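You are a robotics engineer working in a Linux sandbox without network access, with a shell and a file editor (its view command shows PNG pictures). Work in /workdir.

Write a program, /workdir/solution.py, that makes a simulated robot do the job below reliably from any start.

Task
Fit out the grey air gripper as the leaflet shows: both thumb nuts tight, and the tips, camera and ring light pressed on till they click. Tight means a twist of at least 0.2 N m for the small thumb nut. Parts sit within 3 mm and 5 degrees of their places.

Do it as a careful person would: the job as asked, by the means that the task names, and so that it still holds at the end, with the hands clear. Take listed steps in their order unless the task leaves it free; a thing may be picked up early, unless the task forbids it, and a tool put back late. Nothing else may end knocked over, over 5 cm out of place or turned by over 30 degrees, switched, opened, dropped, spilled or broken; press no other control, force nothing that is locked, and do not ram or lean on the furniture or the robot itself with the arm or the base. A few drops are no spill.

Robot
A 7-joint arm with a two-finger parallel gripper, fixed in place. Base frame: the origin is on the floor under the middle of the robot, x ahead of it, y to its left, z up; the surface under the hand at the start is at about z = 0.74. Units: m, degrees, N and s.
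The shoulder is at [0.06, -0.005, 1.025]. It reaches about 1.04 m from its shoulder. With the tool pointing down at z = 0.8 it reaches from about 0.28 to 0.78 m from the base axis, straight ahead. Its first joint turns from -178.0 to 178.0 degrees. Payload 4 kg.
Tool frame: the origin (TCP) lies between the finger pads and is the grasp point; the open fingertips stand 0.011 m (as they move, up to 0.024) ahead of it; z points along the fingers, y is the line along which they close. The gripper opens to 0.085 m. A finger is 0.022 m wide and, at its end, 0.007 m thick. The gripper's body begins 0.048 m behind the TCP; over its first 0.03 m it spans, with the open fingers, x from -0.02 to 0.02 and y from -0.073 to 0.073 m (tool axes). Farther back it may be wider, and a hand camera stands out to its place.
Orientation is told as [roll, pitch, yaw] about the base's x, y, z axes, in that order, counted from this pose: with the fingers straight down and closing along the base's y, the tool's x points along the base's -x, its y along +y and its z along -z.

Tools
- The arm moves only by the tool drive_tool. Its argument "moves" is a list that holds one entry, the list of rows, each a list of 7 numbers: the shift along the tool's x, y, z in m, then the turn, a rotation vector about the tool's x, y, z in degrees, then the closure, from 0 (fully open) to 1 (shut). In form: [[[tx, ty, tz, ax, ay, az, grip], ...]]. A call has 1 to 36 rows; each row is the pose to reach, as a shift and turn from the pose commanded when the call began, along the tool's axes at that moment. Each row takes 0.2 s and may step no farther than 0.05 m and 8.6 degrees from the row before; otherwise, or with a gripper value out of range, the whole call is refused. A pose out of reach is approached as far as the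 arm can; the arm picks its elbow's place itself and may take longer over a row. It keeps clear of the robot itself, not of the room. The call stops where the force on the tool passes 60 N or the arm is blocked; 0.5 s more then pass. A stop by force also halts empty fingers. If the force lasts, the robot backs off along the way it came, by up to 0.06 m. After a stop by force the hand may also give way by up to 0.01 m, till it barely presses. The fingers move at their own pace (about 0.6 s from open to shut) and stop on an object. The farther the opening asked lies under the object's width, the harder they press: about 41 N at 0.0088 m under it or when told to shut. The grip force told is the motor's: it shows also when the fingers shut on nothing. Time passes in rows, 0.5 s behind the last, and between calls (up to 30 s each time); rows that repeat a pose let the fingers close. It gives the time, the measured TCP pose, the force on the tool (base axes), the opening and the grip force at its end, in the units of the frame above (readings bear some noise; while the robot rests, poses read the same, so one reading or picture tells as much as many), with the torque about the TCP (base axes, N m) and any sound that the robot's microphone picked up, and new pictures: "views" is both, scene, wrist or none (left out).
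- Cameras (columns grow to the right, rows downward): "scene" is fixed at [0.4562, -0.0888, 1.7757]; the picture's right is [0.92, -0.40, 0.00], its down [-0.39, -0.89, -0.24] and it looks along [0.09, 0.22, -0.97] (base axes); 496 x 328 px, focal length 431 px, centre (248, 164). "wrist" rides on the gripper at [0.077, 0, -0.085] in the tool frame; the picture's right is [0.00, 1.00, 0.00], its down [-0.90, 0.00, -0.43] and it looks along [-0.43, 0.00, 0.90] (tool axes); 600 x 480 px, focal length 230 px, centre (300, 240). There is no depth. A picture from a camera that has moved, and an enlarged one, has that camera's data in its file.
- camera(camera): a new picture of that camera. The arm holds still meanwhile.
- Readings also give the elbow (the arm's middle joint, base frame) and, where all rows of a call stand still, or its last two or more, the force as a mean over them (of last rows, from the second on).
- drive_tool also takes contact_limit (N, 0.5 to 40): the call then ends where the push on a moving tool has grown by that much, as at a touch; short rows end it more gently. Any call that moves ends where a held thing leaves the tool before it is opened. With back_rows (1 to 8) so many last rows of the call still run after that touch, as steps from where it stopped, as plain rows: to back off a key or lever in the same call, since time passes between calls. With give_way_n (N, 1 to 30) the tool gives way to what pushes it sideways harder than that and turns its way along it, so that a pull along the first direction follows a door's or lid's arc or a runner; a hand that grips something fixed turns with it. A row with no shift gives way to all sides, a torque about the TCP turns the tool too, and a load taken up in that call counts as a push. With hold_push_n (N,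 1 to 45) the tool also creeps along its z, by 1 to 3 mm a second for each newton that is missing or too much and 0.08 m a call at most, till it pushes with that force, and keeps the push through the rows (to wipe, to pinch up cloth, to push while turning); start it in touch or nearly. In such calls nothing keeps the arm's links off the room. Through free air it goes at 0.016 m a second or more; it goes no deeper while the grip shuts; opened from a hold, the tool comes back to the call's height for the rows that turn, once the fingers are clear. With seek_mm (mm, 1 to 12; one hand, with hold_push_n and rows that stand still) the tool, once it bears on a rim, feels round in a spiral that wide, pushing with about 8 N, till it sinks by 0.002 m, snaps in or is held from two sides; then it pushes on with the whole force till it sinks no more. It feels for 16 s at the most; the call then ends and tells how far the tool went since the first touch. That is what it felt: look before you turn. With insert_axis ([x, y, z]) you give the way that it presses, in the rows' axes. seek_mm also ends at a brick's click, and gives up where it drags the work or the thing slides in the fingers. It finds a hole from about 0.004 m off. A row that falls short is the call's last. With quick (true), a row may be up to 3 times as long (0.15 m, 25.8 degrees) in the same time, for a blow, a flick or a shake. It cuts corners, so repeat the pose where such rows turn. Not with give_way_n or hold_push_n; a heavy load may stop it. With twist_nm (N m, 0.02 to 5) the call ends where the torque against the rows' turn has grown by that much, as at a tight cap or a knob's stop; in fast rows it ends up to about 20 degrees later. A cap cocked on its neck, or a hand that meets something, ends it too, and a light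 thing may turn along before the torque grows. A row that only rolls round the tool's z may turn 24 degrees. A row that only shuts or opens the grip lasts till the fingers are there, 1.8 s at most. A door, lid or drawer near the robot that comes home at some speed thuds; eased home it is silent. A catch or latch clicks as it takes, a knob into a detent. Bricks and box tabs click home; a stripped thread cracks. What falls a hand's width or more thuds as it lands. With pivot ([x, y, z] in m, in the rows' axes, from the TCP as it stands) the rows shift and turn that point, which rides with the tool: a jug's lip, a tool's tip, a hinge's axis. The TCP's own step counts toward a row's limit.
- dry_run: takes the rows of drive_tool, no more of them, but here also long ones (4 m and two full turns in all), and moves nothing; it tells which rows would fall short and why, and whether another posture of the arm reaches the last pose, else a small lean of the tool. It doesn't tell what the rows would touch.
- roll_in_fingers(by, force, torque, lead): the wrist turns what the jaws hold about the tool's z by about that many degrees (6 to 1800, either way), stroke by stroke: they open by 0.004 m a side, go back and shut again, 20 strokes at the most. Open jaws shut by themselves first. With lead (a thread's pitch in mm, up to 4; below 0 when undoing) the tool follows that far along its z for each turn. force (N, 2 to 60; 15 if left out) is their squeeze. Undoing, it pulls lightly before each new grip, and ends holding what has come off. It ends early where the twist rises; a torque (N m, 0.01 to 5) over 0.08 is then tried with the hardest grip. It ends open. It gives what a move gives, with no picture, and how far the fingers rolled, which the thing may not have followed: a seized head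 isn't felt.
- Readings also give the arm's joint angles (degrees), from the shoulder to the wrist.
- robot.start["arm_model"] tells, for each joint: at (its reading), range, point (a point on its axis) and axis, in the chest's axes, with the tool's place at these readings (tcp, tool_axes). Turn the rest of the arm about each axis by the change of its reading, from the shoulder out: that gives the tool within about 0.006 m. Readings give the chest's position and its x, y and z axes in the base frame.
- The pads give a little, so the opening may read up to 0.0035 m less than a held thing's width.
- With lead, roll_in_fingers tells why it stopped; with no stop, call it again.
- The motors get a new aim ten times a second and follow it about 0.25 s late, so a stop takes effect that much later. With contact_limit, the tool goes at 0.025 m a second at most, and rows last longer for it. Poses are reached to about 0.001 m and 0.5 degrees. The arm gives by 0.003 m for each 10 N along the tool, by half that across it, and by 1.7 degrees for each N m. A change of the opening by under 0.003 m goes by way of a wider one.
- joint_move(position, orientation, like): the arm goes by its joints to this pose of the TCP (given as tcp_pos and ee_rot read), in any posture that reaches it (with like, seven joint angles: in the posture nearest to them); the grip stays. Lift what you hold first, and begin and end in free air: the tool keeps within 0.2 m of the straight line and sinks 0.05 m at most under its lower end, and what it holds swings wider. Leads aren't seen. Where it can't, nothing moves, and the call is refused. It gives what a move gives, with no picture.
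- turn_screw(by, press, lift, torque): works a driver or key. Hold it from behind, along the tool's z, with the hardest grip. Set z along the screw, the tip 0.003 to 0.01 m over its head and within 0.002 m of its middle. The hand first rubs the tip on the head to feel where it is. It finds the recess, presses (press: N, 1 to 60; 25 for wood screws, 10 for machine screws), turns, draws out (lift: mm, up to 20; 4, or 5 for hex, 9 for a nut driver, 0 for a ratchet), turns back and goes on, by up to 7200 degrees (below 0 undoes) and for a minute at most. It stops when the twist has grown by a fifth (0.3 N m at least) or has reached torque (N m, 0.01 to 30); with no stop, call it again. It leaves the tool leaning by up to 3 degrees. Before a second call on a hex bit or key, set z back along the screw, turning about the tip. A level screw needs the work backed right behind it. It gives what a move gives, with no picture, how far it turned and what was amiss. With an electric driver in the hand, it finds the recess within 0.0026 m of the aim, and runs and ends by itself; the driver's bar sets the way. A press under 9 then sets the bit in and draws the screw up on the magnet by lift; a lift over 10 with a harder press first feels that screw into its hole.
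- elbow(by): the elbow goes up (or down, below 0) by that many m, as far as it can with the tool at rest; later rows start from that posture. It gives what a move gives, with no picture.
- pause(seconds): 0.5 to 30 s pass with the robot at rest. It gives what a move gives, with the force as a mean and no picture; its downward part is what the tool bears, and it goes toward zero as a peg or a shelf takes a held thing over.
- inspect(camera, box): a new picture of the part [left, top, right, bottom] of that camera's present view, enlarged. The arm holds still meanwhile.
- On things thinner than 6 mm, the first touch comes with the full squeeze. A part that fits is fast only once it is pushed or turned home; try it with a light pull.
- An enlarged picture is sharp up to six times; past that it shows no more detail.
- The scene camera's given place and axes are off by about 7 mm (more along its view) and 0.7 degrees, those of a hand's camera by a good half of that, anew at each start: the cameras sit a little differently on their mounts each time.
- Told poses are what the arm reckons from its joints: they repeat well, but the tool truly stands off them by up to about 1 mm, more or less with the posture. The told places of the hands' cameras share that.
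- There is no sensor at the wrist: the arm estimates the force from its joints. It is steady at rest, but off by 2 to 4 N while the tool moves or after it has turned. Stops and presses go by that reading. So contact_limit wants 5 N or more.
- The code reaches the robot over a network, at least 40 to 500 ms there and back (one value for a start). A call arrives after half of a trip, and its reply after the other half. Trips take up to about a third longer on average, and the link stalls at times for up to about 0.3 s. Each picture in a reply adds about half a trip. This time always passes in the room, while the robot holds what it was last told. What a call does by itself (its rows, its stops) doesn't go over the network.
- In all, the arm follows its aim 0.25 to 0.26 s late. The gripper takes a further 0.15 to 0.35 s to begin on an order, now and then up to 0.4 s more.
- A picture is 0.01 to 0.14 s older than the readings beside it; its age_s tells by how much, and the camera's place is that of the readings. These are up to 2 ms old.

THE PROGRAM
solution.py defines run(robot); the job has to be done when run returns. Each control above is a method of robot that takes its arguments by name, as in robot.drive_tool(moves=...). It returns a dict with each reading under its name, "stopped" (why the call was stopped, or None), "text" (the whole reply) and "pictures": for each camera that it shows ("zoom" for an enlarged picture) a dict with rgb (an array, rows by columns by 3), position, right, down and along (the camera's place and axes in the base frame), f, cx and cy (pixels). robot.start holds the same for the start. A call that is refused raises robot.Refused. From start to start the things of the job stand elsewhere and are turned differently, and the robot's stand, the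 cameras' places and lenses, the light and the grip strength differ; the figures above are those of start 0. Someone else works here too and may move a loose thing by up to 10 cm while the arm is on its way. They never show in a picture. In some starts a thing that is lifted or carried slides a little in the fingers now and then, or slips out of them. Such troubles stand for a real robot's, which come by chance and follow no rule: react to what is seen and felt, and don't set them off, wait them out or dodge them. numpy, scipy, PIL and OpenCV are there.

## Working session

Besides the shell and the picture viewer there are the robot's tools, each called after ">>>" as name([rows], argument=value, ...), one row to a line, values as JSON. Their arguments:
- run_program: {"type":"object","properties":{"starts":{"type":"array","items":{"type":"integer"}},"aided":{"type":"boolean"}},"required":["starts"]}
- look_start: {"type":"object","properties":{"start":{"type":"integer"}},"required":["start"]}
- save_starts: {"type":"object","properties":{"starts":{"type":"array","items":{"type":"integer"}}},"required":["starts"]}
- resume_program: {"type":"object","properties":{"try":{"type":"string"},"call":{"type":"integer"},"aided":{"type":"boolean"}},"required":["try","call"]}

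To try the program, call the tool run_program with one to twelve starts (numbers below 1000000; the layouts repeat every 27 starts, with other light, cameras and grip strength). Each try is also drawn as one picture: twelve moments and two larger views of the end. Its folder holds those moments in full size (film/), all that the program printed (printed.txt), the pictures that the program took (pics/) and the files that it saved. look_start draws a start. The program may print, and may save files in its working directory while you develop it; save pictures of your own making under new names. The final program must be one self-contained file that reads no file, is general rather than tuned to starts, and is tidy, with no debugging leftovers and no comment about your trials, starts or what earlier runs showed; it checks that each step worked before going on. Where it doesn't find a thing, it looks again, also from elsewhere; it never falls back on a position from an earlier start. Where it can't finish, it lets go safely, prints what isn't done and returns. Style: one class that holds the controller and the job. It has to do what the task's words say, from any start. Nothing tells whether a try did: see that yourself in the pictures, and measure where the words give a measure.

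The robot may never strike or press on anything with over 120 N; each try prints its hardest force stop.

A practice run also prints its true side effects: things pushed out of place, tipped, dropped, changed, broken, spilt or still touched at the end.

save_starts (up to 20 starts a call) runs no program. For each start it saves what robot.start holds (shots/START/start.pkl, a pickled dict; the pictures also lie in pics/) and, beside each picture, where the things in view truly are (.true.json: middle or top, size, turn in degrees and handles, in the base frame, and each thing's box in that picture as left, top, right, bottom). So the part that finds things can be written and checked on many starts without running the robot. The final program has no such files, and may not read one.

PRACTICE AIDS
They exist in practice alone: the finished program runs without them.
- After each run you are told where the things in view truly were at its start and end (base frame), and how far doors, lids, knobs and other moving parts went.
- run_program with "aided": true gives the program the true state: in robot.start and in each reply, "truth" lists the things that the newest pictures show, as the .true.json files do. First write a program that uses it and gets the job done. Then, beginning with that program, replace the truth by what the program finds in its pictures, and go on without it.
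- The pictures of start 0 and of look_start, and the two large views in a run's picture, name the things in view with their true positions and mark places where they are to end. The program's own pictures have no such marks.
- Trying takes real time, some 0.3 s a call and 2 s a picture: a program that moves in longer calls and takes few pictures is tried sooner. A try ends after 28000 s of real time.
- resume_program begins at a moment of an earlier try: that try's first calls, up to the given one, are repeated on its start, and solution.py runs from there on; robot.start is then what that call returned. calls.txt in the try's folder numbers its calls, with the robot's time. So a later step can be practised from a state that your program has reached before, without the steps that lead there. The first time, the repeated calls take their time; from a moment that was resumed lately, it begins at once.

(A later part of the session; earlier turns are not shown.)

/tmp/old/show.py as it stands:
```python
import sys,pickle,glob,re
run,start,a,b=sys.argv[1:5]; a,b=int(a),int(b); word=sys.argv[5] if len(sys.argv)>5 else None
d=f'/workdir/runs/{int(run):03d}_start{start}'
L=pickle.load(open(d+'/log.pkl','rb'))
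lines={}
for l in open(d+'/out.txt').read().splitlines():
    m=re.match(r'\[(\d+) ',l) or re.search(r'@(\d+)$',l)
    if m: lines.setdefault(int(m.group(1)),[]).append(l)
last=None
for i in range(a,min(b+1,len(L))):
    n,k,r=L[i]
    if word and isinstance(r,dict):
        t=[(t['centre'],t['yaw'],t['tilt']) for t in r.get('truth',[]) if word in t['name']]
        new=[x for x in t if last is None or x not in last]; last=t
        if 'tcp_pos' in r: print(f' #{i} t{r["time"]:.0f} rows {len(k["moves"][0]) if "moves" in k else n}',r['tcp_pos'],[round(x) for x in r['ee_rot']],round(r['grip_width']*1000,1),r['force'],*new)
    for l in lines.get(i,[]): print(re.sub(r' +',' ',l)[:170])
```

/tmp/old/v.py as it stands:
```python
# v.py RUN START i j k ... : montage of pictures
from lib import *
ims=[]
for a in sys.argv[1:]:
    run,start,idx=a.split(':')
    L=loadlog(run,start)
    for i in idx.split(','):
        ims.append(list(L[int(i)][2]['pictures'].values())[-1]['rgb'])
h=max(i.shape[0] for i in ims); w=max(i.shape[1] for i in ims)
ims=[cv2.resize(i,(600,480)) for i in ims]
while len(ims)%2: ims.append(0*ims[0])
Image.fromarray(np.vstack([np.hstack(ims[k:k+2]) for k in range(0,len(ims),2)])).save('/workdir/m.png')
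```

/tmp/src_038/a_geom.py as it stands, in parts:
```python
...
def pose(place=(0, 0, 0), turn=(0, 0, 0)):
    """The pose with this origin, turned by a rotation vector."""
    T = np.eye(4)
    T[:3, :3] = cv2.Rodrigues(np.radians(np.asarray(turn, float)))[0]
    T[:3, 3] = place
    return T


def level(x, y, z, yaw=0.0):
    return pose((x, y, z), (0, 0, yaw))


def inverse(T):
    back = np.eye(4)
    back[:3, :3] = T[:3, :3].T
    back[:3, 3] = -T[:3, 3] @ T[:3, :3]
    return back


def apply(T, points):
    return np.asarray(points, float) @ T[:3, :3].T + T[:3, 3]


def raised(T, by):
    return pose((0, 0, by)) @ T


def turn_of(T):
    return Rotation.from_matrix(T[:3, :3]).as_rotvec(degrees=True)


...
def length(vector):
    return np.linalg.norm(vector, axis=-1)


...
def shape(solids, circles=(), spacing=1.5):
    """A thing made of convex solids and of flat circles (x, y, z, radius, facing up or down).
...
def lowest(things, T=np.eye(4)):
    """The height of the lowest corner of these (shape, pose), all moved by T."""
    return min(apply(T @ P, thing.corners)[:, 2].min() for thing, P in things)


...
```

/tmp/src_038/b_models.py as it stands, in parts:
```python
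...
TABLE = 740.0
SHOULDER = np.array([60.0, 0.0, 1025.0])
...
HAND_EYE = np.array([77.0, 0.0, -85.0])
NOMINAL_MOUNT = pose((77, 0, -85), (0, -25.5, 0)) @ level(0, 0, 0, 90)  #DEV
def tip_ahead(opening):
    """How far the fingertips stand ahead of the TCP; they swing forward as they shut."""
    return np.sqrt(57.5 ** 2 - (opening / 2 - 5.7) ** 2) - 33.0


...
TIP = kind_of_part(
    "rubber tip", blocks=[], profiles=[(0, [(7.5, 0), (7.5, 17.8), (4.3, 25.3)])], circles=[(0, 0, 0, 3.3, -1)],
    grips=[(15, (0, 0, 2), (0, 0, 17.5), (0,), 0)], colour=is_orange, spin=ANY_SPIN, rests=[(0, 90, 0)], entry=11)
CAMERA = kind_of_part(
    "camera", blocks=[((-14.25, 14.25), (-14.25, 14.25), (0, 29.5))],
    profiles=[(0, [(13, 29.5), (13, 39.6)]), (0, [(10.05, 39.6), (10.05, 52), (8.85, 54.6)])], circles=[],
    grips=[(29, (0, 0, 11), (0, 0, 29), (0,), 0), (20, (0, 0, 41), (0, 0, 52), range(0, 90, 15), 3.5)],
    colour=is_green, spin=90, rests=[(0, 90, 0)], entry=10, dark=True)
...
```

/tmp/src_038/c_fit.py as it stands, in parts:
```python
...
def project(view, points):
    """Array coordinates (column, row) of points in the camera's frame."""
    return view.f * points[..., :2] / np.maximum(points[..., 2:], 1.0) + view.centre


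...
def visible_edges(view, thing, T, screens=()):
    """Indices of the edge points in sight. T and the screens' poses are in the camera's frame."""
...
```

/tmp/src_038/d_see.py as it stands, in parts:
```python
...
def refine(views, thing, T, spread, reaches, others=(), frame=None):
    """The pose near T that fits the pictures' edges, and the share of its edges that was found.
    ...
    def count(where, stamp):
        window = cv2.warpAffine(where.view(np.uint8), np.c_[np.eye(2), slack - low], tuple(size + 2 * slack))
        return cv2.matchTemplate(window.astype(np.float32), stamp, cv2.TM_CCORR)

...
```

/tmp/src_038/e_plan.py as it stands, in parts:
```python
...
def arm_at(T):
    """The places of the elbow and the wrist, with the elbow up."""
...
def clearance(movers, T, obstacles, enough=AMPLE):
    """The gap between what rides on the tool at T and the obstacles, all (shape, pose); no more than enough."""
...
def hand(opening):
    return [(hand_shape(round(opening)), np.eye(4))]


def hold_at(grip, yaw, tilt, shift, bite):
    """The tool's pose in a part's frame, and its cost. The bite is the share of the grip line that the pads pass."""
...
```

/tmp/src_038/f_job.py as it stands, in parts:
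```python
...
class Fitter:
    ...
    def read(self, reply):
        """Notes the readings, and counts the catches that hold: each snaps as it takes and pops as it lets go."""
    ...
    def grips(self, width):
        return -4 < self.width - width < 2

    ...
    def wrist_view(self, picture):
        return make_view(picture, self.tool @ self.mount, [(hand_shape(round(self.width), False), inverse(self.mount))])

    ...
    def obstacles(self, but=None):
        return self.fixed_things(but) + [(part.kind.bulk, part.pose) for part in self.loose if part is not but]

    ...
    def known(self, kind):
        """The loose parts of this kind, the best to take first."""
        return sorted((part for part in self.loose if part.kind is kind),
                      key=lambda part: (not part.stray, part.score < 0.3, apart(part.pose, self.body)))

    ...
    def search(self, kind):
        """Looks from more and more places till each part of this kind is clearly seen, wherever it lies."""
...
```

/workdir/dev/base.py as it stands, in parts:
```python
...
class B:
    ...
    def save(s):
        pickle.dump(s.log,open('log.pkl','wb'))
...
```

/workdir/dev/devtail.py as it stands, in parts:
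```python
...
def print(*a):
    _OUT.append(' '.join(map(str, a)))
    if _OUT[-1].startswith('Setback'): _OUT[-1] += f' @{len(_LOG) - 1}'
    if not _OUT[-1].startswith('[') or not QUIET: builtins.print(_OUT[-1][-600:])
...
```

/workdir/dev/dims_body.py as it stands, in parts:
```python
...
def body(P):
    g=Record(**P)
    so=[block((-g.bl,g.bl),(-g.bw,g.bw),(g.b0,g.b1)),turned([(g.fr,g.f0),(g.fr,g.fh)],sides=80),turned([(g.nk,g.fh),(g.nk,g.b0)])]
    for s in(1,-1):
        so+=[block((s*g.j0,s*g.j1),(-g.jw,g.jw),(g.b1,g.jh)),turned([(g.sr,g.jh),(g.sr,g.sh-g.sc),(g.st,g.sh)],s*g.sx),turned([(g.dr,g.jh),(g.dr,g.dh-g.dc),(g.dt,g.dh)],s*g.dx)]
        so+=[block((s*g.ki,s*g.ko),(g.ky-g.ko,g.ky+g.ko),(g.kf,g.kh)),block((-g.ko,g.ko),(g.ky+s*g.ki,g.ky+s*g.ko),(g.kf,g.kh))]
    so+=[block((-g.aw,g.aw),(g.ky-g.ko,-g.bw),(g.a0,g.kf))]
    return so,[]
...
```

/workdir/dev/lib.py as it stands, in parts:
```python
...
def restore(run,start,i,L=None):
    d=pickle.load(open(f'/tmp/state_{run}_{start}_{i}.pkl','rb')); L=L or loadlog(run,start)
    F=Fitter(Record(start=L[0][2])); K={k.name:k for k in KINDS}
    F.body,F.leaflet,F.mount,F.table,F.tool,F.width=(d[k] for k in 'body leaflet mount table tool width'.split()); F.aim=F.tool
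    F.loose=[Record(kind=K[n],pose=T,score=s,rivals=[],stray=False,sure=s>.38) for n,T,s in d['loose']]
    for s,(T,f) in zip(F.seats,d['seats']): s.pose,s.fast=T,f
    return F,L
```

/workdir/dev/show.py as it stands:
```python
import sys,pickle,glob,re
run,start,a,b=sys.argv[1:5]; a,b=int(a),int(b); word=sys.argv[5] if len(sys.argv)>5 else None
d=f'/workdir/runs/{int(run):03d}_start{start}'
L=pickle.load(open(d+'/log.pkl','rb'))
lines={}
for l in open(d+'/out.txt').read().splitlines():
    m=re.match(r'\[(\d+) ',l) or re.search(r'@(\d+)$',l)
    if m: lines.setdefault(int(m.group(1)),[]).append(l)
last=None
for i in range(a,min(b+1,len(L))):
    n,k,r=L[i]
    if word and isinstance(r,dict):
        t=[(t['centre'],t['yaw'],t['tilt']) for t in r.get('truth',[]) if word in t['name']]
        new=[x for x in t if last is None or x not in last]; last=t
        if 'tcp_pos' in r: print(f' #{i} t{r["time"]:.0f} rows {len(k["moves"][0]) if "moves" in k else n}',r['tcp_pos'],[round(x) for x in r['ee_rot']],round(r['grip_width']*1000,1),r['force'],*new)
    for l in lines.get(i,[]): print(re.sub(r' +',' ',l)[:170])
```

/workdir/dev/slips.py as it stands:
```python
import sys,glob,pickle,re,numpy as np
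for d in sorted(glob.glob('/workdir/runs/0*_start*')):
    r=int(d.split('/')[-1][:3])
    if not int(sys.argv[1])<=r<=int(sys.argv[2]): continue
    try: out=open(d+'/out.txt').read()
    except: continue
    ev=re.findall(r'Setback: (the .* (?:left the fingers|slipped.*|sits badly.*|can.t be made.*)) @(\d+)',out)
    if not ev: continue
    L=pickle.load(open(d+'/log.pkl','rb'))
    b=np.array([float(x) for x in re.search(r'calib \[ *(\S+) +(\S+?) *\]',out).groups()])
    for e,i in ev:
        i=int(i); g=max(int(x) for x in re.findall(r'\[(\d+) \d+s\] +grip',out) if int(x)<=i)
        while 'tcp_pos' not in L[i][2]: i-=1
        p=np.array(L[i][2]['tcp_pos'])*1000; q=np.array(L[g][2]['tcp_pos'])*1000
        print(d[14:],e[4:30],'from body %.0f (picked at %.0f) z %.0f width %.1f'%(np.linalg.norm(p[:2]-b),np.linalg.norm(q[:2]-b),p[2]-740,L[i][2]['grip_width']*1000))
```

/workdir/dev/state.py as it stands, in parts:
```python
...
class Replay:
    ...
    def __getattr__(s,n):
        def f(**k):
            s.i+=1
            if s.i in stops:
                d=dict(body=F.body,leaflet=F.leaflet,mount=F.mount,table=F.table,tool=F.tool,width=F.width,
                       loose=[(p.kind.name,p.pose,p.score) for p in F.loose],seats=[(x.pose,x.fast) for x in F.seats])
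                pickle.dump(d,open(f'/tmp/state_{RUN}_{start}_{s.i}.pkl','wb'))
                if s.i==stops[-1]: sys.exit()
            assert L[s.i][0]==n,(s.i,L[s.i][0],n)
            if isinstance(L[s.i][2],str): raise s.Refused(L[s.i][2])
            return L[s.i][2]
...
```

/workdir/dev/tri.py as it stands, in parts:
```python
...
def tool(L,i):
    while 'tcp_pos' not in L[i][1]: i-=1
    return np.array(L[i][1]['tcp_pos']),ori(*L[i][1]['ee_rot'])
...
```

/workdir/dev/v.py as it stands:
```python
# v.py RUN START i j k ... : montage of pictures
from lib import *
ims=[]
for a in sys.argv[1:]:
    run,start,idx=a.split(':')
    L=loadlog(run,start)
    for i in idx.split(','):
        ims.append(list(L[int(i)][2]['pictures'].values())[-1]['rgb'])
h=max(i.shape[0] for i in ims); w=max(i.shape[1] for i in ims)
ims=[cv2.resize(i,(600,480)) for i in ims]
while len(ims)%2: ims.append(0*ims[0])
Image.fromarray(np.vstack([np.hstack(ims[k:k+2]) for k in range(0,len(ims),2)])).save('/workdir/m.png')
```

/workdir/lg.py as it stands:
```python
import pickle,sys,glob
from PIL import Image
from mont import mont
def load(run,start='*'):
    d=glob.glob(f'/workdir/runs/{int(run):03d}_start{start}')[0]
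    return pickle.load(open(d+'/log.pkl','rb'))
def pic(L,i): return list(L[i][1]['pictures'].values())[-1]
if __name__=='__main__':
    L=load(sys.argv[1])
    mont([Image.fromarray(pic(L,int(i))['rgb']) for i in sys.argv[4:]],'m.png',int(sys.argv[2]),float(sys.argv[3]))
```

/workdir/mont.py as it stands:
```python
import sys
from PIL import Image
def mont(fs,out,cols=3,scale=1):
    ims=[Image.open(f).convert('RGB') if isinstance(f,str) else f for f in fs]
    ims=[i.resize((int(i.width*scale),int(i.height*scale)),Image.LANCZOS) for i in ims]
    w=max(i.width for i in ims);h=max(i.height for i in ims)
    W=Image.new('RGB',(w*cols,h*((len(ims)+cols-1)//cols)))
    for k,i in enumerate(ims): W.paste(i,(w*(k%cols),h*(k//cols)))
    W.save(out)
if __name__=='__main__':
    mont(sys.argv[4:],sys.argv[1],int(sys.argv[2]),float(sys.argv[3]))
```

View /workdir/m.png

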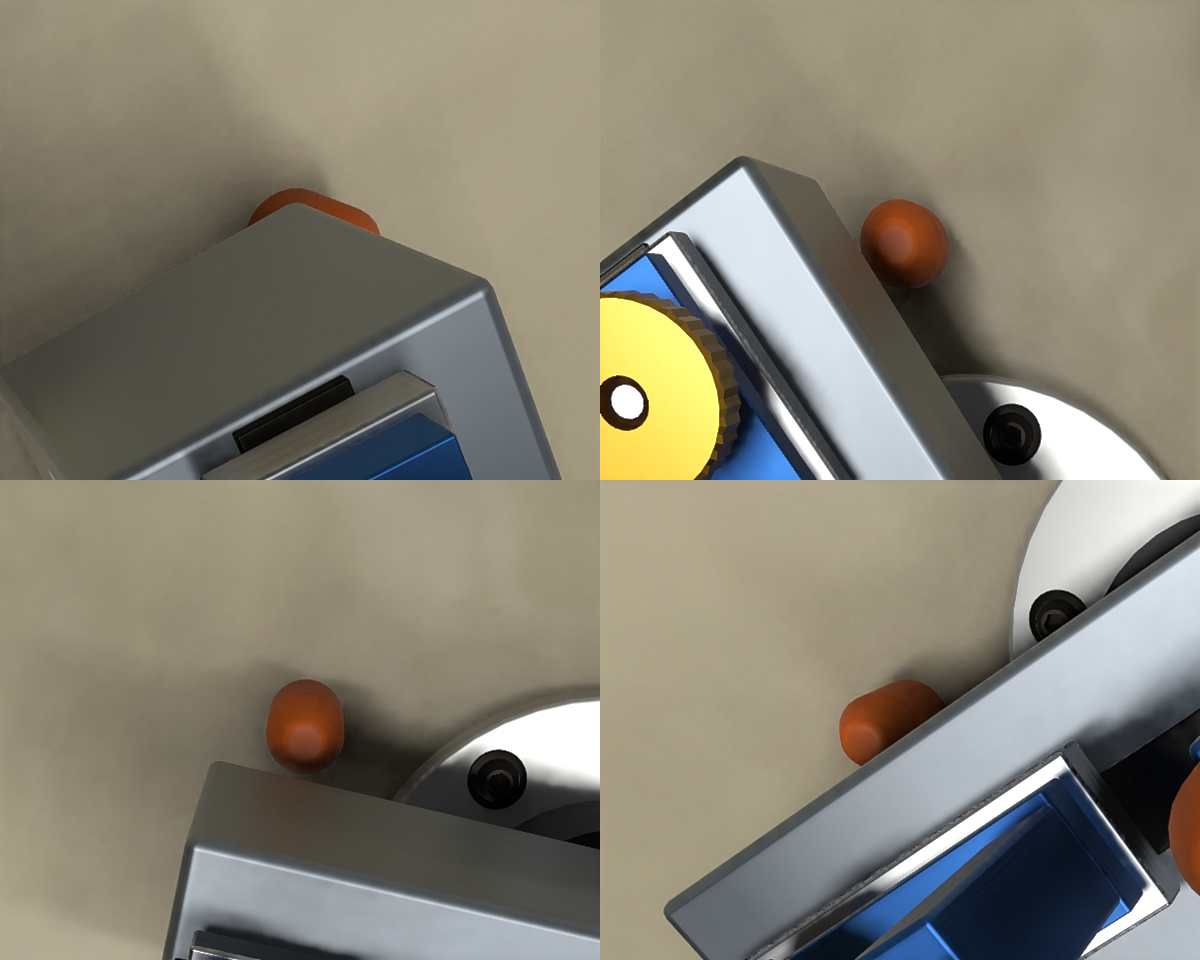

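```bash
cd /workdir/dev && export OMP_NUM_THREADS=1 OPENBLAS_NUM_THREADS=1 && cat > t2.py <<'E'
from lib import *
import lib
lib.WRIST_REACH=733.
F,L=restore(38,24,159)
part=F.known(TIP)[0]; obs=F.obstacles(part)[:2]
part.pose=F.body@level(-70,31,0); grip=TIP.grips[0]
def grasp(x):
    hold = hold_at(grip, x[0], *x[1:4])
    pads = pose((0, 0, tip_ahead(grip.width)))
    return hold, grip.width + 5, raised(part.pose @ hold.pose @ pads @ pose(turn=(x[4], 0, 0)) @ inverse(pads),x[5])
def cost(x,v=0):
    hold,opening,T=grasp(x)
    gap=min(clearance(hand(o),T,obs) for o in (opening,15))
    span=length(arm_at(T)[1]-SHOULDER); low=lowest(hand(opening),T)-TABLE
    if v: print(x,'gap',gap,'span',span,'low',low,'hold',hold.cost,(inverse(F.body)@T)[:3,2])
    return -gap+max(span-733,0)*0.2+max(1-low,0)+max(hold.cost-5,0)*0.1
for yaw in eval(sys.argv[1]):
    r=differential_evolution(cost,[(yaw-50,yaw+50),(-70,70),(-9,9),(0.2,1),(-30,30),(0,8)],maxiter=120,popsize=10,polish=False,seed=1,tol=1e-4)
    cost(r.x,1)
E
(timeout 500 python t2.py '(0,90)' > /tmp/a.txt & timeout 500 python t2.py '(180,270)' > /tmp/b.txt; wait); cat /tmp/a.txt /tmp/b.txt
```

```text
[-44.88 -19.2    8.13   0.38 -26.57   3.58] gap -0.7644364758690401 span 732.9742660499815 low 1.310073261234038 hold 5.477783160674727 [ 0.52  0.11 -0.84]
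[135.05  19.19  -8.1    0.38  26.61   3.54] gap -0.7584021346562668 span 732.9947058576552 low 1.2964158741023084 hold 5.450495277125956 [ 0.52  0.11 -0.84]
[171.49  63.21  -4.05   0.32  27.8    7.2 ] gap -1.1687133072948832 span 732.5419534749562 low 0.9778555690747908 hold 4.652603242463881 [ 0.85  0.34 -0.4 ]
[315.03 -19.17   8.94   0.52 -26.61   6.06] gap -0.7534190094616235 span 733.009143159326 low 1.331580948068222 hold 5.63175473263683 [ 0.52  0.11 -0.84]
```

```bash
cd /workdir/dev && export OMP_NUM_THREADS=1 OPENBLAS_NUM_THREADS=1 && python slips.py 24 38 | grep nut; python show.py 38 21 100 106 zzz; python show.py 38 22 58 64 zzz;  python show.py 38 69 218 250 | head -20; python show.py 38 26 250 300
```

```text
025_start7 thumb nut left the fingers from body 117 (picked at 118) z 60 width 0.0
026_start36 thumb nut left the fingers from body 172 (picked at 172) z 61 width 0.0
026_start36 thumb nut sits badly in th from body 76 (picked at 181) z 158 width 25.1
026_start38 thumb nut left the fingers from body 65 (picked at 264) z 182 width 0.0
026_start38 thumb nut left the fingers from body 179 (picked at 179) z 61 width 0.0
026_start38 thumb nut left the fingers from body 66 (picked at 180) z 181 width 0.0
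026_start42 thumb nut left the fingers from body 294 (picked at 343) z 223 width 0.0
027_start31 thumb nut left the fingers from body 300 (picked at 300) z 60 width 0.0
027_start31 thumb nut left the fingers from body 283 (picked at 291) z 111 width 0.0
027_start31 thumb nut left the fingers from body 299 (picked at 300) z 64 width 6.0
027_start39 thumb nut left the fingers from body 297 (picked at 311) z 214 width 0.0
028_start44 thumb nut slipped from body 166 (picked at 170) z 176 width 0.0
036_start54 thumb nut slipped from body 148 (picked at 229) z 222 width 0.0
036_start57 thumb nut slipped from body 202 (picked at 202) z 223 width 0.0
036_start65 thumb nut slipped from body 255 (picked at 264) z 184 width 0.0
038_start21 thumb nut slipped from body 50 (picked at 323) z 222 width 0.0
038_start22 thumb nut slipped from body 68 (picked at 68) z 195 width 0.0
 #100 t265 rows 12 [0.3713, -0.0129, 0.7702] [0, -7, -150] 36.4 [0.4, 2.1, 0.7]
 #101 t266 rows 2 [0.3708, -0.0127, 0.7671] [0, -7, -150] 36.4 [0.4, 0.4, 0.3]
 #102 t267 rows 1 [0.3709, -0.0127, 0.7672] [0, -7, -150] 25.5 [-0.1, 0.5, -0.1]
[102 267s] grip 25.50 [ 0.11 0.3 -0.24] [-0.1, 0.5, -0.1]
 #103 t270 rows 7 [0.371, -0.0134, 0.8009] [0, -7, -149] 25.5 [0.1, -0.8, -2.0]
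 #104 t274 rows 18 [0.6219, 0.1911, 0.9622] [0, -6, -135] 0.0 [1.4, -1.0, -0.4]
[104 274s] ! ['heard: thud', 'stopped in row 17: the held thing left the tool; the commanded pose is now the measured one']
 #105 t275 rows 3 [0.6214, 0.1906, 0.9622] [0, -7, -135] 0.0 [-0.4, 0.3, -1.0]
[105 275s] ! ['heard: thud, thud']
Setback: the thumb nut slipped @105
 #106 t276 rows 1 [0.621, 0.1898, 0.9625] [0, -7, -135] 0.0 [-0.6, 0.3, -0.3]
 #58 t122 rows 11 [0.7176, -0.0583, 0.7772] [0, 0, -164] 35.5 [2.2, -0.6, 0.4]
 #59 t123 rows 3 [0.717, -0.0596, 0.7732] [0, 0, -164] 35.5 [-0.4, -0.8, -0.7]
 #60 t124 rows 1 [0.717, -0.0596, 0.773] [0, 0, -164] 25.9 [-1.1, 0.7, -1.1]
[60 124s] grip 25.90 [-0.03 -0.54 -0.58] [-1.1, 0.7, -1.1]
 #61 t127 rows 8 [0.7171, -0.0593, 0.8065] [0, 0, -164] 25.9 [-1.0, 0.2, -1.2]
 #62 t129 rows 13 [0.7177, -0.059, 0.9365] [0, 0, -164] 0.0 [-0.1, 0.8, 0.5]
[62 129s] ! ['stopped in row 7: the held thing left the tool; the commanded pose is now the measured one']
 #63 t130 rows 3 [0.7173, -0.0586, 0.9346] [0, 0, -164] 0.0 [-0.6, 1.1, -1.2]
Setback: the thumb nut slipped @63
 #64 t131 rows 1 [0.7163, -0.0577, 0.9323] [0, 0, -164] 0.0 [-0.6, 1.5, -0.9]
[219 617s] ! ['heard: thud', 'stopped in row 14: the held thing left the tool; the commanded pose is now the measured one']
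Setback: the camera slipped @220
Setback: the hand can't get at the camera @226
[231 641s] pick camera [ 784.58 -149.22 754.25] cost 32.94 w 20 lean 37.69 roll 124.30 room 5.74 [0. 0. 3.] [-5. 8.66 3. ] REGRASP
[236 659s] part [ 785.35 -149.18 754.25] [ 54.47 77.53 -54.47] 0.85 (0.7, 0.94)
[236 659s] rival [ 785.35 -149.2 754.25] [ 54.47 77.53 -54.47] 0.85
[239 668s] grip 19.50 [ 0.35 -0.19 -0.13] [-1.4, 0.5, -0.6]
[241 676s] ! ['out of reach, approached as far as the arm can: row 1']
[241 676s] elbow [-25.8, 58.0, -1.1, 70.8, -50.1, 32.7, 174.2]
[244 681s] held [0.19 0.49 0.37] [ 0. -0.4 -0. ] 0.59
[244 681s] held again [0.37 0.68 0.2 ] [-5. -0.22 0.66] 0.92
[247 685s] held [-0.05 -0.03 0.14] [ 0. -0.09 0. ] 0.93
[249 690s] lower [ 0.37 -0.06 0.28] [-0.7, -0.9, 1.1] True 2
[252 570s] grip 19.60 [-0.15 0.22 0.51] [2.3, 1.2, -2.4]
[256 577s] held [1.51 0.33 0.75] [ 0. -0.51 -0. ] 0.87
[256 577s] seat [ 0.03 -0.26 -0.1 ] -0.15 0.91
[258 581s] lower [ 0.05 0.17 12.26] [0.7, 0.2, -0.8] True 2
[261 583s] held [-1.91 -0.05 -0.06] [ 0. -0.06 -0. ] 0.86
[261 583s] seat [-0.24 -0.18 -0.07] -0.13 0.90
[263 587s] lower [ 0.39 -0.37 7.73] [-0.5, 0.3, 0.8] True 2
[267 591s] held [0.86 0.01 0.43] [-0. -0.05 -0. ] 0.87
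[267 591s] seat [-0.34 -0.31 -0.05] -0.13 0.91
[269 594s] lower [0.15 0.04 9.06] [-0.7, 0.5, 0.3] True 2
[272 597s] held [0.03 0. 0.34] [-0. -0.04 0. ] 0.87
[272 597s] seat [-0.2 -0.02 -0.05] -0.13 0.91
[274 601s] lower [ 0.23 0.3 10.76] [-0.1, -0.1, 0.4] True 2
[277 603s] held [-1.03 -0.01 0.06] [-0. -0.2 0. ] 0.87
[277 603s] seat [-0.21 -0.46 -0.05] -0.18 0.91
[279 607s] lower [1.04 0.83 7.94] [1.1, 1.1, 0.5] True 2
[283 611s] held [0.65 0.02 0.4 ] [-0. -0.11 -0. ] 0.85
[283 611s] seat [-0.03 -0.18 -0.04] -0.09 0.92
[285 614s] lower [-0.48 -0.33 10.7 ] [0.0, 0.3, 0.2] True 2
[288 617s] held [-0.8 -0.02 0.04] [-0. 0.01 0. ] 0.86
[288 617s] seat [-0.15 -0.34 -0.05] -0.13 0.91
[290 620s] lower [-0.18 -0.2 9.45] [-0.3, -1.2, 1.7] True 2
[293 623s] held [-0.02 0. 0.12] [-0. 0.02 0. ] 0.86
[293 623s] seat [-0.4 -0.08 -0.06] -0.17 0.90
[295 627s] lower [0.52 0.34 9.39] [-0.8, -0.2, -1.9] True 2
Setback: the camera does not go onto its seat @296
```

```bash
cd /workdir/dev && export OMP_NUM_THREADS=1 OPENBLAS_NUM_THREADS=1 && python show.py 38 26 240 251; python show.py 38 26 297 325; python show.py 38 26 272 275 zzz; cat > t.py <<'E'
from lib import *
import re
num=lambda s: np.array([float(x) for x in s.split()])
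def mount_of(run,start):
    out=open(f'/workdir/runs/{run:03d}_start{start}/out.txt').read()
    m=re.search(r'calib \[.*?\] \S+ \[(.*?)\] \[(.*?)\]',out)
    mount=NOMINAL_MOUNT@pose(turn=num(m.group(2))); mount[:3,3]=HAND_EYE+num(m.group(1)); return mount
E
python v.py 38:26:256,272,293,248
```

```text
[240 553s] bear [-0.2 0.2 -3.9] [-5.5 0.7 5.1] 14.80 2
[244 557s] seated [-0.1 0.29 0. ] 0.00 0.82
[244 557s] pick camera [635.29 117.43 740. ] cost 3.83 w 20 lean 0.00 roll -96.52 room 6.00 [0. 0. 3.] [0. 0. 3.] direct
[248 562s] part [635.05 116.77 740. ] [ 0. 0. 33.75] 0.87 (0.83, 0.83)
[248 562s] rival [635.05 116.78 740. ] [ 0. 0. 33.77] 0.87
[307 645s] pick camera [440.15 161.66 740. ] cost 3.00 w 29 lean 15.00 roll 72.44 room 6.00 [0. 0. 3.] [0. 0. 3.] direct
[312 654s] part [439.93 161.73 740. ] [ 0. 0. -4.13] 0.88 (0.92, 0.8)
[312 654s] rival [439.93 161.73 740. ] [ 0. 0. 85.86] 0.88
[315 662s] grip 28.80 [0.16 0.06 0.53] [0.1, -0.7, 0.9]
[319 669s] held [1.21 0.32 0.66] [ 0. 0.12 -0. ] 0.89
[319 669s] seat [ 0.08 -0.17 -0.07] 0.07 0.93
[321 673s] lower [ 1.31 -0.34 3.43] [3.4, -0.1, -1.8] True 3
[325 677s] seated [ 0.08 -0.15 0. ] 0.11 0.99
[325 677s] pick ring light [509.49 -45.2 740. ] cost 2.21 w 44 lean 15.00 roll 72.13 room 6.00 [0. 0. 3.] [0. 0. 3.] direct
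[272 597s] held [0.03 0. 0.34] [-0. -0.04 0. ] 0.87
[272 597s] seat [-0.2 -0.02 -0.05] -0.13 0.91
 #273 t599 rows 3 [0.5358, 0.0021, 0.8755] [0, 0, 150] 19.6 [-0.2, 0.2, 1.9]
 #274 t601 rows 11 [0.5363, 0.0029, 0.8736] [0, 0, 150] 19.6 [-0.1, -0.1, 0.4]
[274 601s] lower [ 0.23 0.3 10.76] [-0.1, -0.1, 0.4] True 2
 #275 t602 rows 4 [0.5372, 0.002, 0.8906] [0, 0, 150] 19.6 [0.1, 0.3, -3.0]
```

View /workdir/m.png

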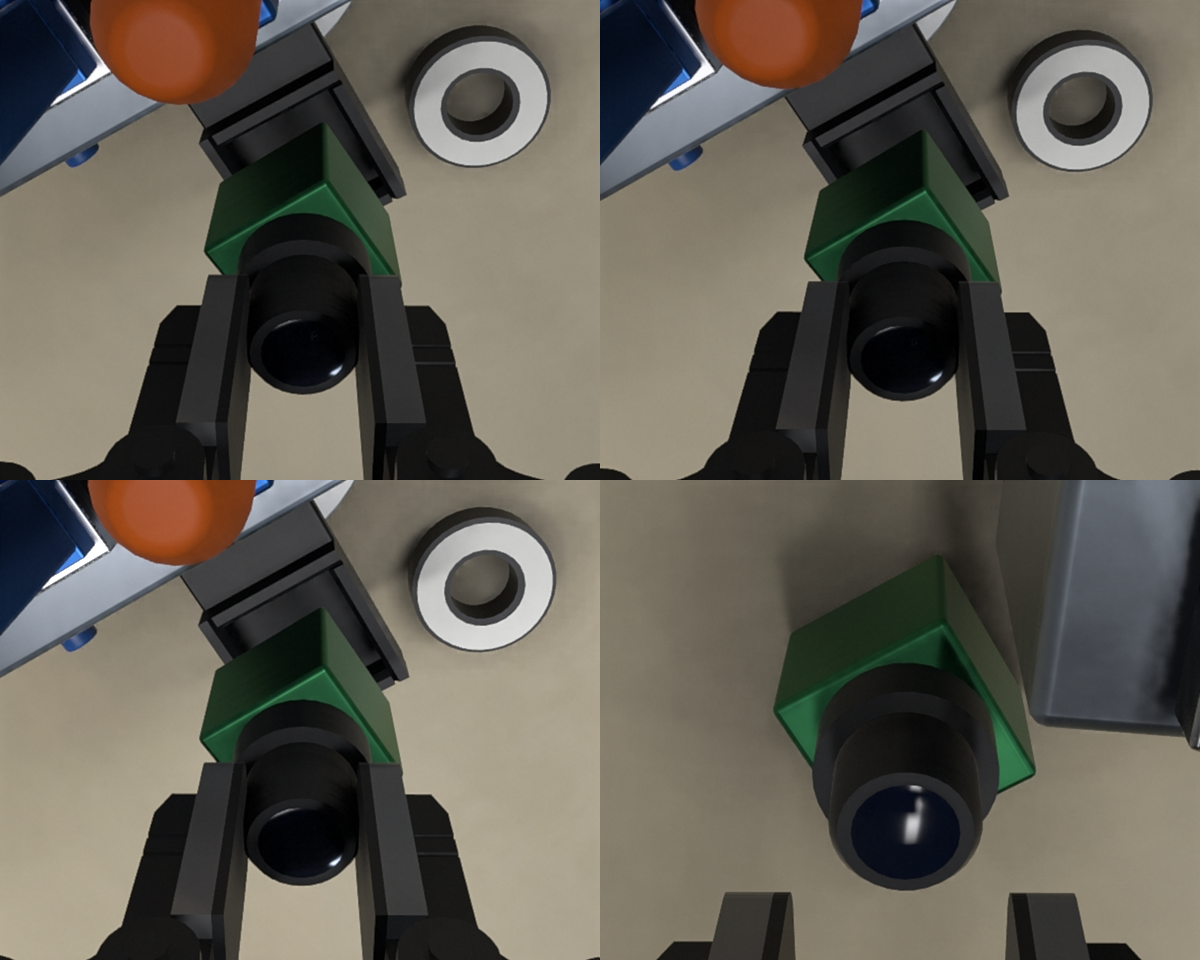

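```bash
cd /workdir/dev && cat > gaps.py <<'E'
import glob,re,sys
for d in sorted(glob.glob('/workdir/runs/0*')):
    run=int(d.split('/')[-1][:3])
    if run<int(sys.argv[2]): continue
    try: out=open(d+'/out.txt').read()
    except: continue
    for m in re.finditer(r'pick '+sys.argv[1]+r' .* w (\d+) lean (\d+).* direct\n((?:(?!.*pick ).*\n)*)',out):
        s=''
        for l in m.group(3).splitlines():
            if 'seated' in l: break
            x=re.search(r'held \[ *(\S+) +(\S+) +(\S+?) *\]',l)
            if x: s+=' h(%.1f,%.1f)'%(float(x.group(1)),float(x.group(3)))
            x=re.search(r'lower \[ *(\S+) +(\S+) +(\S+?) *\].* (\d+)$',l)
            if x: s+=' L(%.1f %.1f|%.1f)c%s'%(*map(float,x.groups()[:3]),x.group(4))
            x=re.search(r'bear \[.* (\S+?) *\] \[.* (\S+?) *\] \S+ (\d+)$',l)
            if x: s+=' b%s/%.0fc%s'%(x.group(1),float(x.group(2)),x.group(3))
        if s.count('L(')>=int(sys.argv[3]): print(d[14:].replace('start',''),m.group(1),m.group(2),s[:230])
E
python gaps.py camera 26 1
```

```text
026_27 29 15  h(-0.2,-0.1) L(0.1 0.1|-0.1)c3
026_28 29 15  h(0.2,0.0) L(0.6 0.0|0.3)c3
026_29 29 15  h(0.2,0.2) L(0.7 -0.0|1.0)c3
026_30 29 15  h(0.4,0.1) L(-0.1 0.3|-0.1)c3
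026_33 29 15  h(0.3,-0.0) L(0.2 -0.1|-0.0)c3
026_34 29 15  h(0.1,-0.1) L(0.4 0.1|0.2)c3
026_36 20 0  h(0.1,-0.0) L(0.0 -0.2|-0.4)c3
026_38 29 7  h(1.6,0.5) L(-0.8 -0.7|8.8)c2 h(0.4,0.4) L(-0.4 0.2|10.5)c2 h(-1.0,0.0) L(0.6 0.1|1.1)c3
026_40 29 15  h(0.3,-0.0) L(-0.1 0.3|0.2)c3
026_45 29 15  h(-0.0,-0.0) L(-0.1 -0.2|0.1)c3
026_46 20 0  h(-0.3,0.1) L(-0.1 -0.0|-0.1)c3
027_35 29 15  h(0.1,0.1) L(-0.0 0.2|0.5)c3
027_42 29 15  h(-0.2,-0.1) L(0.1 -0.2|-0.1)c3
027_43 29 15  h(0.3,-0.0) L(0.1 -0.2|0.0)c3
028_10 29 15  h(0.2,0.0) L(0.1 -0.3|0.5)c3
034_5 29 15  h(0.0,-0.1) L(-0.0 -0.2|-0.4)c3
036_54 29 15  h(0.0,-0.1) L(0.2 0.3|-0.1)c3
036_55 29 15  h(0.3,0.0) L(0.4 -0.1|0.2)c3
036_56 29 15  h(-0.1,-0.0) L(0.1 0.2|-0.0)c3
036_57 29 15  h(-0.0,-0.0) L(0.3 -0.2|0.3)c3
036_58 29 15  h(-0.3,-0.1) L(0.2 0.3|-0.1)c3
036_59 29 15  h(0.6,0.1) L(0.3 0.3|0.2)c3
036_61 29 15  h(0.4,0.0) L(0.4 0.4|0.2)c3
036_62 29 15  h(-0.2,-0.1) L(0.3 0.2|6.4)c2 b-3.7/-2c2 b-6.3/2c3
036_63 20 0  h(-0.5,-0.0) L(0.5 0.2|0.0)c3
036_64 29 15  h(0.0,-0.1) L(0.5 -0.1|-0.4)c3
036_65 29 7  h(0.2,0.0) L(-0.0 -0.5|6.6)c2 b-3.9/1c2 b-6.6/6c3
038_20 29 15  h(0.4,0.0) L(0.8 0.2|0.3)c3
038_23 29 15  h(-0.2,-0.1) L(0.0 -0.2|0.0)c3
038_25 29 15  h(0.4,0.0) L(0.5 0.4|-0.0)c3
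038_26 20 0  h(1.5,0.8) L(0.1 0.2|12.3)c2 h(-1.9,-0.1) L(0.4 -0.4|7.7)c2 h(0.9,0.4) L(0.1 0.0|9.1)c2 h(0.0,0.3) L(0.2 0.3|10.8)c2 h(-1.0,0.1) L(1.0 0.8|7.9)c2 h(0.7,0.4) L(-0.5 -0.3|10.7)c2 h(-0.8,0.0) L(-0.2 -0.2|9.4)c2 h(-0.0,0.1) L(0.5 0.3
038_26 29 15  h(1.2,0.7) L(1.3 -0.3|3.4)c3
038_66 29 15  h(-0.1,-0.1) L(0.1 -0.5|-0.9)c3
038_67 29 15  h(0.1,-0.0) L(0.1 -0.1|0.1)c3
038_68 29 15  h(-0.5,-0.1) L(0.2 0.1|0.0)c3
038_69 29 15  h(0.4,-0.1) L(-0.1 -0.1|0.2)c3
038_87 29 15  h(0.2,-0.0) L(0.2 0.2|-0.0)c3
```

```bash
cd /workdir/dev && cat > t.py <<'E'
import glob,re,sys
for d in sorted(glob.glob('/workdir/runs/0*')):
    run=int(d.split('/')[-1][:3])
    if run not in (26,36,38): continue
    out=open(d+'/out.txt').read()
    s=''
    for m in re.finditer(r'pick (\w).* direct\n((?:(?!.*pick ).*\n)*)',out):
        x=re.search(r'held \[ *(\S+) +(\S+) +(\S+?) *\]',m.group(2))
        if x: s+=' %s%+.1f,%+.1f%s'%(m.group(1),float(x.group(1)),float(x.group(2)),'!'*(m.group(2).count('lower')-1))
    c=re.search(r'calib \[.*?\] \S+ (.*)',out).group(1)
    print(d[14:].replace('start',''),re.sub(' +',' ',c)[:42],s[:120])
E
python t.py
```

```text
026_27 [2.59 0.17 2.33] [-0. 0.02 -0.21] [0.74 0.  f+0.3,-0.2 f-0.2,-0.2 t-0.4,-0.2 t+2.3,-0.2! r+0.3,-0.2 r+0.2,-0.2 c-0.2,-0.1 r+0.1,-0.2!
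026_28 [-2.57 -0.65 8.58] [-0.21 0.09 -0.04] [0.7  f+0.1,-0.2 f+0.0,-0.1 t-0.1,-0.2 t+0.4,-0.3 r-0.0,+0.0 r-0.2,-0.2 c+0.2,-0.2 r+1.1,-0.3
026_29 [0.06 2.54 3.35] [ 0.11 -0.1 -0.27] [0.75   f+0.4,-0.2! f+0.3,-0.3 t+0.2,-0.2 t+0.0,-0.1 r+0.2,-0.2 r+0.2,-0.2 c+0.2,-0.3! r-0.5,-0.2
026_30 [-0.93 -4.45 6.1 ] [ 0.48 -0.18 0.35] [0.7  f-0.0,-0.4 f+0.5,-0.5 t+0.4,-0.4 t+0.3,-0.4 r+0.1,-0.4 r-0.0,-0.4 c+0.4,-0.4 r+0.9,-0.4
026_33 [ 0.36 -0.93 -0.4 ] [ 0.09 0.39 -0.1 ] [0.  f+0.0,-0.7 f+0.9,-0.5 t-0.7,-0.6 t+0.5,-0.7 r+0.8,-0.8 r+0.4,-0.8 c+0.3,-0.7 r+0.4,-0.7
026_34 [ 0.76 -1.91 -4.92] [-0.33 0.31 -0.02] [0.  f+0.5,-0.4 f-0.5,-0.4 t-0.0,-0.5 t-0.2,-0.4 r+0.3,-0.5 r-0.3,-0.4 c+0.1,-0.4 r+0.3,-0.4
026_36 [-5.63 0.53 2.64] [-0.43 -0.26 -0.12] [0.7  f-0.9,+0.2 f+0.4,+0.2! t+0.1,+0.2 t-0.1,-1.3 t+0.3,+0.3 r-0.2,+0.4 r+0.3,+0.3 c+0.1,+0.4 r+0.4,+0.3!
026_38 [-1.09 -3.19 4.06] [-0.22 -0.01 -0.05] [0.  f+0.1,-0.3 f-1.1,-0.3! t-0.8,-0.2 t-0.4,-0.1 r+0.2,-0.2 r+0.2,-0.2 c+1.6,-0.3!! r+0.8,-0.3
026_40 [ 2.23 0.02 -1.9 ] [-0.14 -0.18 -0.83] [0.  f-1.3,-0.4 f+1.0,-0.4 t+0.0,-0.3 t-0.8,-0.3 r+0.0,-0.6 r+0.0,-0.4 c+0.3,-0.5 r+0.1,-0.4!
026_42 [-0.9 4.64 -3.14] [-0.36 -0.36 0.62] [0.76  f-0.2,+0.7 f+0.4,+0.7! t-0.1,+0.5 t+1.2,+0.7!!!!!!
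026_45 [0.44 6.65 7.19] [ 0.31 -0.26 0.21] [0.75   f-0.0,+0.2 f+0.3,+0.5 t+1.3,+0.4 t+0.3,+0.4 r-0.5,+0.3 r-0.1,+0.4 c-0.0,+0.5 r-0.0,+0.3
026_46 [-2.83 0.65 7.95] [ 0.06 -0.02 -0.18] [0.7  f-0.0,+0.8! f-1.0,+0.5! t-0.2,+0.5 t+0.2,+0.5 r+0.1,+0.5 r-0.6,+0.5 c-0.3,+0.4 r+0.1,+0.5
036_54 [-5.1 0.69 7.8 ] [-0.08 0.1 -0.07] [0.74 0  f-0.2,-0.5 f+1.0,-0.6 t-2.1,-0.6 t+2.0,-0.5!!!!!! t-0.2,-0.5 r+0.0,-0.7 r+0.1,-0.6 c+0.0,-0.5 r-1.4,-0.5
036_55 [ 5.65 -2.03 -2.83] [-0.12 -0.03 -0.07] [0  f+0.1,-0.3 f+0.3,-0.2 t+0.1,-0.2 t+0.5,-0.3 r-0.3,-0.3 r-0.1,-0.3 c+0.3,-0.5 r-0.1,-0.3
036_56 [0.8 1.79 5.53] [-0.28 0.31 -0.22] [0.77 0  f+0.6,-0.3! f+0.4,-0.7 t+0.3,-0.4 t-0.3,-0.4 r+0.4,-0.5 r-0.1,-0.6 c-0.1,-0.5 r+0.4,-0.4
036_57 [ 0.93 0.66 -2.83] [-0.94 -0.25 0.17] [0.7  f+2.4,-0.5! f+0.9,+0.5 t+0.1,+0.3 t+0.9,+0.5 r+0.5,+0.4 r+0.4,+0.3 c-0.0,+0.5 r+0.4,+0.4!
036_58 [-1.35 1.47 -1.58] [ 0.18 -0.14 -0.24] [0.  f-0.2,-0.2 f+2.0,-0.4 t+0.1,-0.3 t+2.1,-0.3 r+0.3,-0.4 r-0.3,-0.3 c-0.3,-0.4 r-0.1,-0.3
036_59 [ 0.59 -6.54 -3.18] [-0.72 0.16 -0.5 ] [0.  f+0.3,-0.2 f+0.4,-0.3 t-0.0,-0.4 t+0.3,-0.3 r+0.0,-0.3 r-0.1,-0.4 c+0.6,-0.5 r-0.5,-0.4
036_60 [ 0.16 2.42 -1.82] [ 0.05 0.04 -0.39] [0.6  f+0.5,+0.2 f+0.6,+0.3 t-0.2,+0.2 t-0.2,+0.2 r+0.2,-0.0 r+0.3,+0.2
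036_61 [-1.58 0.31 2.6 ] [-0.59 0.04 -0.12] [0.78  f+2.8,-0.3 f+0.2,-0.3! t-0.1,-0.4 t+0.3,-0.3 r+0.3,-0.3 r-0.2,-0.4 c+0.4,-0.5 r+0.1,-0.3
036_62 [-1.91 3.68 7.71] [-0.15 -0.47 0.01] [0.7   f+0.2,+0.1 f+0.1,+0.1 t+0.1,+0.0! t+0.1,+0.0 r-0.2,+0.0! r+0.1,+0.0 c-0.2,+0.2 r-0.8,+0.0!
036_63 [ 2.38 -1.87 -0.39] [-0.19 0.19 0.18] [0.7  f+0.1,-0.4 f+0.3,-0.5 t-0.5,-0.2 t-0.3,-0.3 r+0.2,-0.3 r-0.2,-0.3 c-0.5,-0.2 r+0.0,-0.3
036_64 [-0.76 1.13 -0.74] [ 0.12 -0.24 0.59] [0.7  f+0.4,+0.5 f+0.3,-0.3 t-0.3,-0.3!! t+0.6,-0.3 r+0.6,-0.2 r+0.7,-0.2 c+0.0,-0.2 r+0.2,-0.2
036_65 [-2.48 1.6 3.44] [0.01 0.21 0.54] [0.73 0.  f-0.1,-0.1 f+0.5,+0.1 t+0.5,+0.0 t+0.3,+0.1 r+0.1,+0.0 r-0.1,+0.0 c+0.2,+0.0 r-0.1,+0.0
038_20 [ 5.6 -0.36 -2.36] [-0.72 -0.1 0.47] [0.76  f+2.5,-0.8 f+0.8,-0.1 t-0.1,+0.1 t-0.1,-0.1 r-0.1,-0.1 r+0.1,-0.1 c+0.4,-0.1 r+0.7,-0.1
038_21 [ 1.37 1.07 -5.38] [ 0.22 -0.02 -0.17] [0.  f-0.2,-0.4 f+0.4,-0.3 t+0.0,-0.3
038_22 [4.75 5.06 3.58] [0.11 0.18 0.04] [0.72 0.  f+0.6,-0.1 f-0.1,-0.2 t+0.2,-0.2
038_23 [0.37 1.92 0.82] [0.19 0.09 0.5 ] [0.78 0.  f+0.6,+0.6 f+0.1,+0.6 t-0.3,+0.3 t+0.3,+0.4 r-0.4,+0.5 r+0.5,+0.4 c-0.2,+0.4 r+0.4,+0.4
038_24 [-2.38 1.48 10.64] [-0.34 -0.1 -0.28] [0.7  f+0.1,-0.1! f+0.5,-0.0 t+0.5,-0.0 t+0.3,-0.1 r-0.2,-0.1
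038_25 [3.09 2.29 0.79] [-0.1 -0.1 0.34] [0.72 0.  f+0.4,-0.2 f+0.6,-0.4 t+0.1,-0.2 t+1.1,-0.3 r+0.9,+0.1 r-0.0,-0.3 c+0.4,-0.3 r+0.5,-0.2
038_26 [ 6.3 1.61 -1.31] [-0.4 -0.1 -0.05] [0.77   f+0.6,+0.2 f-0.4,+0.3 t+1.1,+0.2 t-0.0,+0.3 r+0.1,+0.3 r+0.7,+0.3 c+1.5,+0.3!!!!!!! c+1.2,+0.3 r+0.2,+0.2
038_66 [ 2.62 4.14 -7.14] [-0.53 -0.15 0.25] [0.8  f+0.4,+0.3 f+0.7,+0.5 t+0.2,+0.6 t+0.2,+0.6 r+0.6,+0.8! r+0.6,+0.6 c-0.1,+0.7 r+0.2,+0.6
038_67 [2.78 0.34 3.68] [ 0.04 -0.32 -0.4 ] [0.8   f+0.1,+0.3 f+0.3,+0.3 t-0.3,+0.3 t-0.3,+0.4 r-1.3,+0.4 r+0.1,+0.4 c+0.1,+0.3 r+0.7,+0.4
038_68 [-1.91 0.39 7.36] [-0.18 -0.1 -0.1 ] [0.75  f+1.7,+0.3 f+0.6,+0.1 t+0.5,+0.2 t+0.2,+0.2 r-0.7,+0.2 r-0.7,+0.2 c-0.5,+0.3 r+0.1,+0.3
038_69 [ 3.48 1.08 -3.04] [ 0.06 -0.01 -0.16] [0.  f-0.1,+0.3 f+0.6,+0.7 t-0.3,+0.5 t+0.5,+0.4 r-0.2,+0.5 r+0.4,+0.5 c+0.4,+0.5 r+0.2,+0.5!
038_87 [1.33 0.59 1.13] [-0.02 -0.21 0.07] [0.76   f+0.3,-0.4 f-1.0,-0.2 t+0.0,-0.2 t-0.2,-0.2! r-0.3,-0.3 r+0.0,-0.3 c+0.2,-0.3 r+0.2,-0.2
```

```bash
cd /workdir/dev && export OMP_NUM_THREADS=1 OPENBLAS_NUM_THREADS=1 && sed -i 's/tool=F.tool,width=F.width,/tool=F.tool,width=F.width,held=F.held and (F.held.kind.name,F.held.width,F.held.pose),/' state.py && python state.py /tmp/src_038 38 26 256 257 293 294 319 320 && cat > t.py <<'E'
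from lib import *
ims=[];L=None
for i in (256,293,319):
    F,L=restore(38,26,i,L); d=pickle.load(open(f'/tmp/state_38_26_{i}.pkl','rb')); d2=pickle.load(open(f'/tmp/state_38_26_{i+1}.pkl','rb'))
    v=F.wrist_view(L[i][2]['pictures']['zoom']); E=F.tool@d['held'][2]; G=F.tool@d2['held'][2]
    print(d['held'][2][:3,3],d2['held'][2][:3,3], turn_of(G))
    pads=F.tool@pose((0,0,tip_ahead(F.width)-6))
    for tilt in (-4,-2,0,2,4):
        g=pads@pose(turn=(0,tilt,0))@inverse(pads)@E
        T,s=refine([v],CAMERA.shape,g,(1,1,1,0.5,3,2),(2.5,1.5,1,.7,.5,.5),frame=pads)
        print(tilt,(inverse(F.tool)@T)[:3,3]-d['held'][2][:3,3],turn_of(inverse(F.tool)@T@inverse(d['held'][2])),round(s,3))
    im=cv2.resize((255*(v.rgb/255.)**0.5).astype(np.uint8),None,fx=2,fy=2,interpolation=cv2.INTER_CUBIC)
    for P,c in ((E,(255,0,0)),(G,(255,255,0))):
        C=inverse(v.camera)@P
        for p in project(v,apply(C,CAMERA.shape.points[visible_edges(v,CAMERA.shape,C,v.screens)])): cv2.circle(im,tuple((p*2+.5).round().astype(int)),1,c,-1)
    ims.append(im[150:900,380:840])
Image.fromarray(np.hstack(ims)).save('/workdir/m.png')
E
python t.py
```

```text
Setback: the camera does not go onto its seat
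[ 0.49  0.   65.7 ] [ 2.    0.33 66.45] [ 0.28  0.3  90.3 ]
-4 [0.52 0.35 2.43] [-0.03 -0.36 -2.16] 0.958
-2 [0.52 0.34 2.42] [-0.03 -0.36 -2.16] 0.958
0 [0.52 0.34 2.41] [-0.03 -0.35 -2.16] 0.958
2 [0.51 0.34 2.41] [-0.03 -0.35 -2.16] 0.958
4 [0.51 0.34 2.4 ] [-0.03 -0.34 -2.16] 0.958
[-0.17  0.28 69.05] [-0.19  0.28 69.17] [ 0.05  0.01 89.9 ]
-4 [-0.19 -0.01  0.38] [ 0.05  0.03 -2.16] 0.952
-2 [-0.19 -0.01  0.38] [ 0.05  0.03 -2.16] 0.952
0 [-0.2  -0.01  0.38] [ 0.05  0.03 -2.16] 0.958
2 [-0.19 -0.01  0.38] [ 0.05  0.04 -2.16] 0.955
4 [-0.2  -0.01  0.38] [ 0.06  0.04 -2.17] 0.955
[-5.08  0.   40.56] [-3.87  0.32 41.22] [ -0.03  -0.15 179.93]
-4 [0.21 0.39 1.88] [ 0.05  0.12 -0.6 ] 0.9
-2 [0.22 0.32 1.89] [ 0.01  0.13 -0.11] 0.899
0 [0.23 0.18 1.85] [-0.24  0.11  1.45] 0.884
2 [0.24 0.17 1.85] [-0.24  0.11  1.5 ] 0.893
4 [0.24 0.33 1.9 ] [-0.03  0.15 -0.03] 0.888
```

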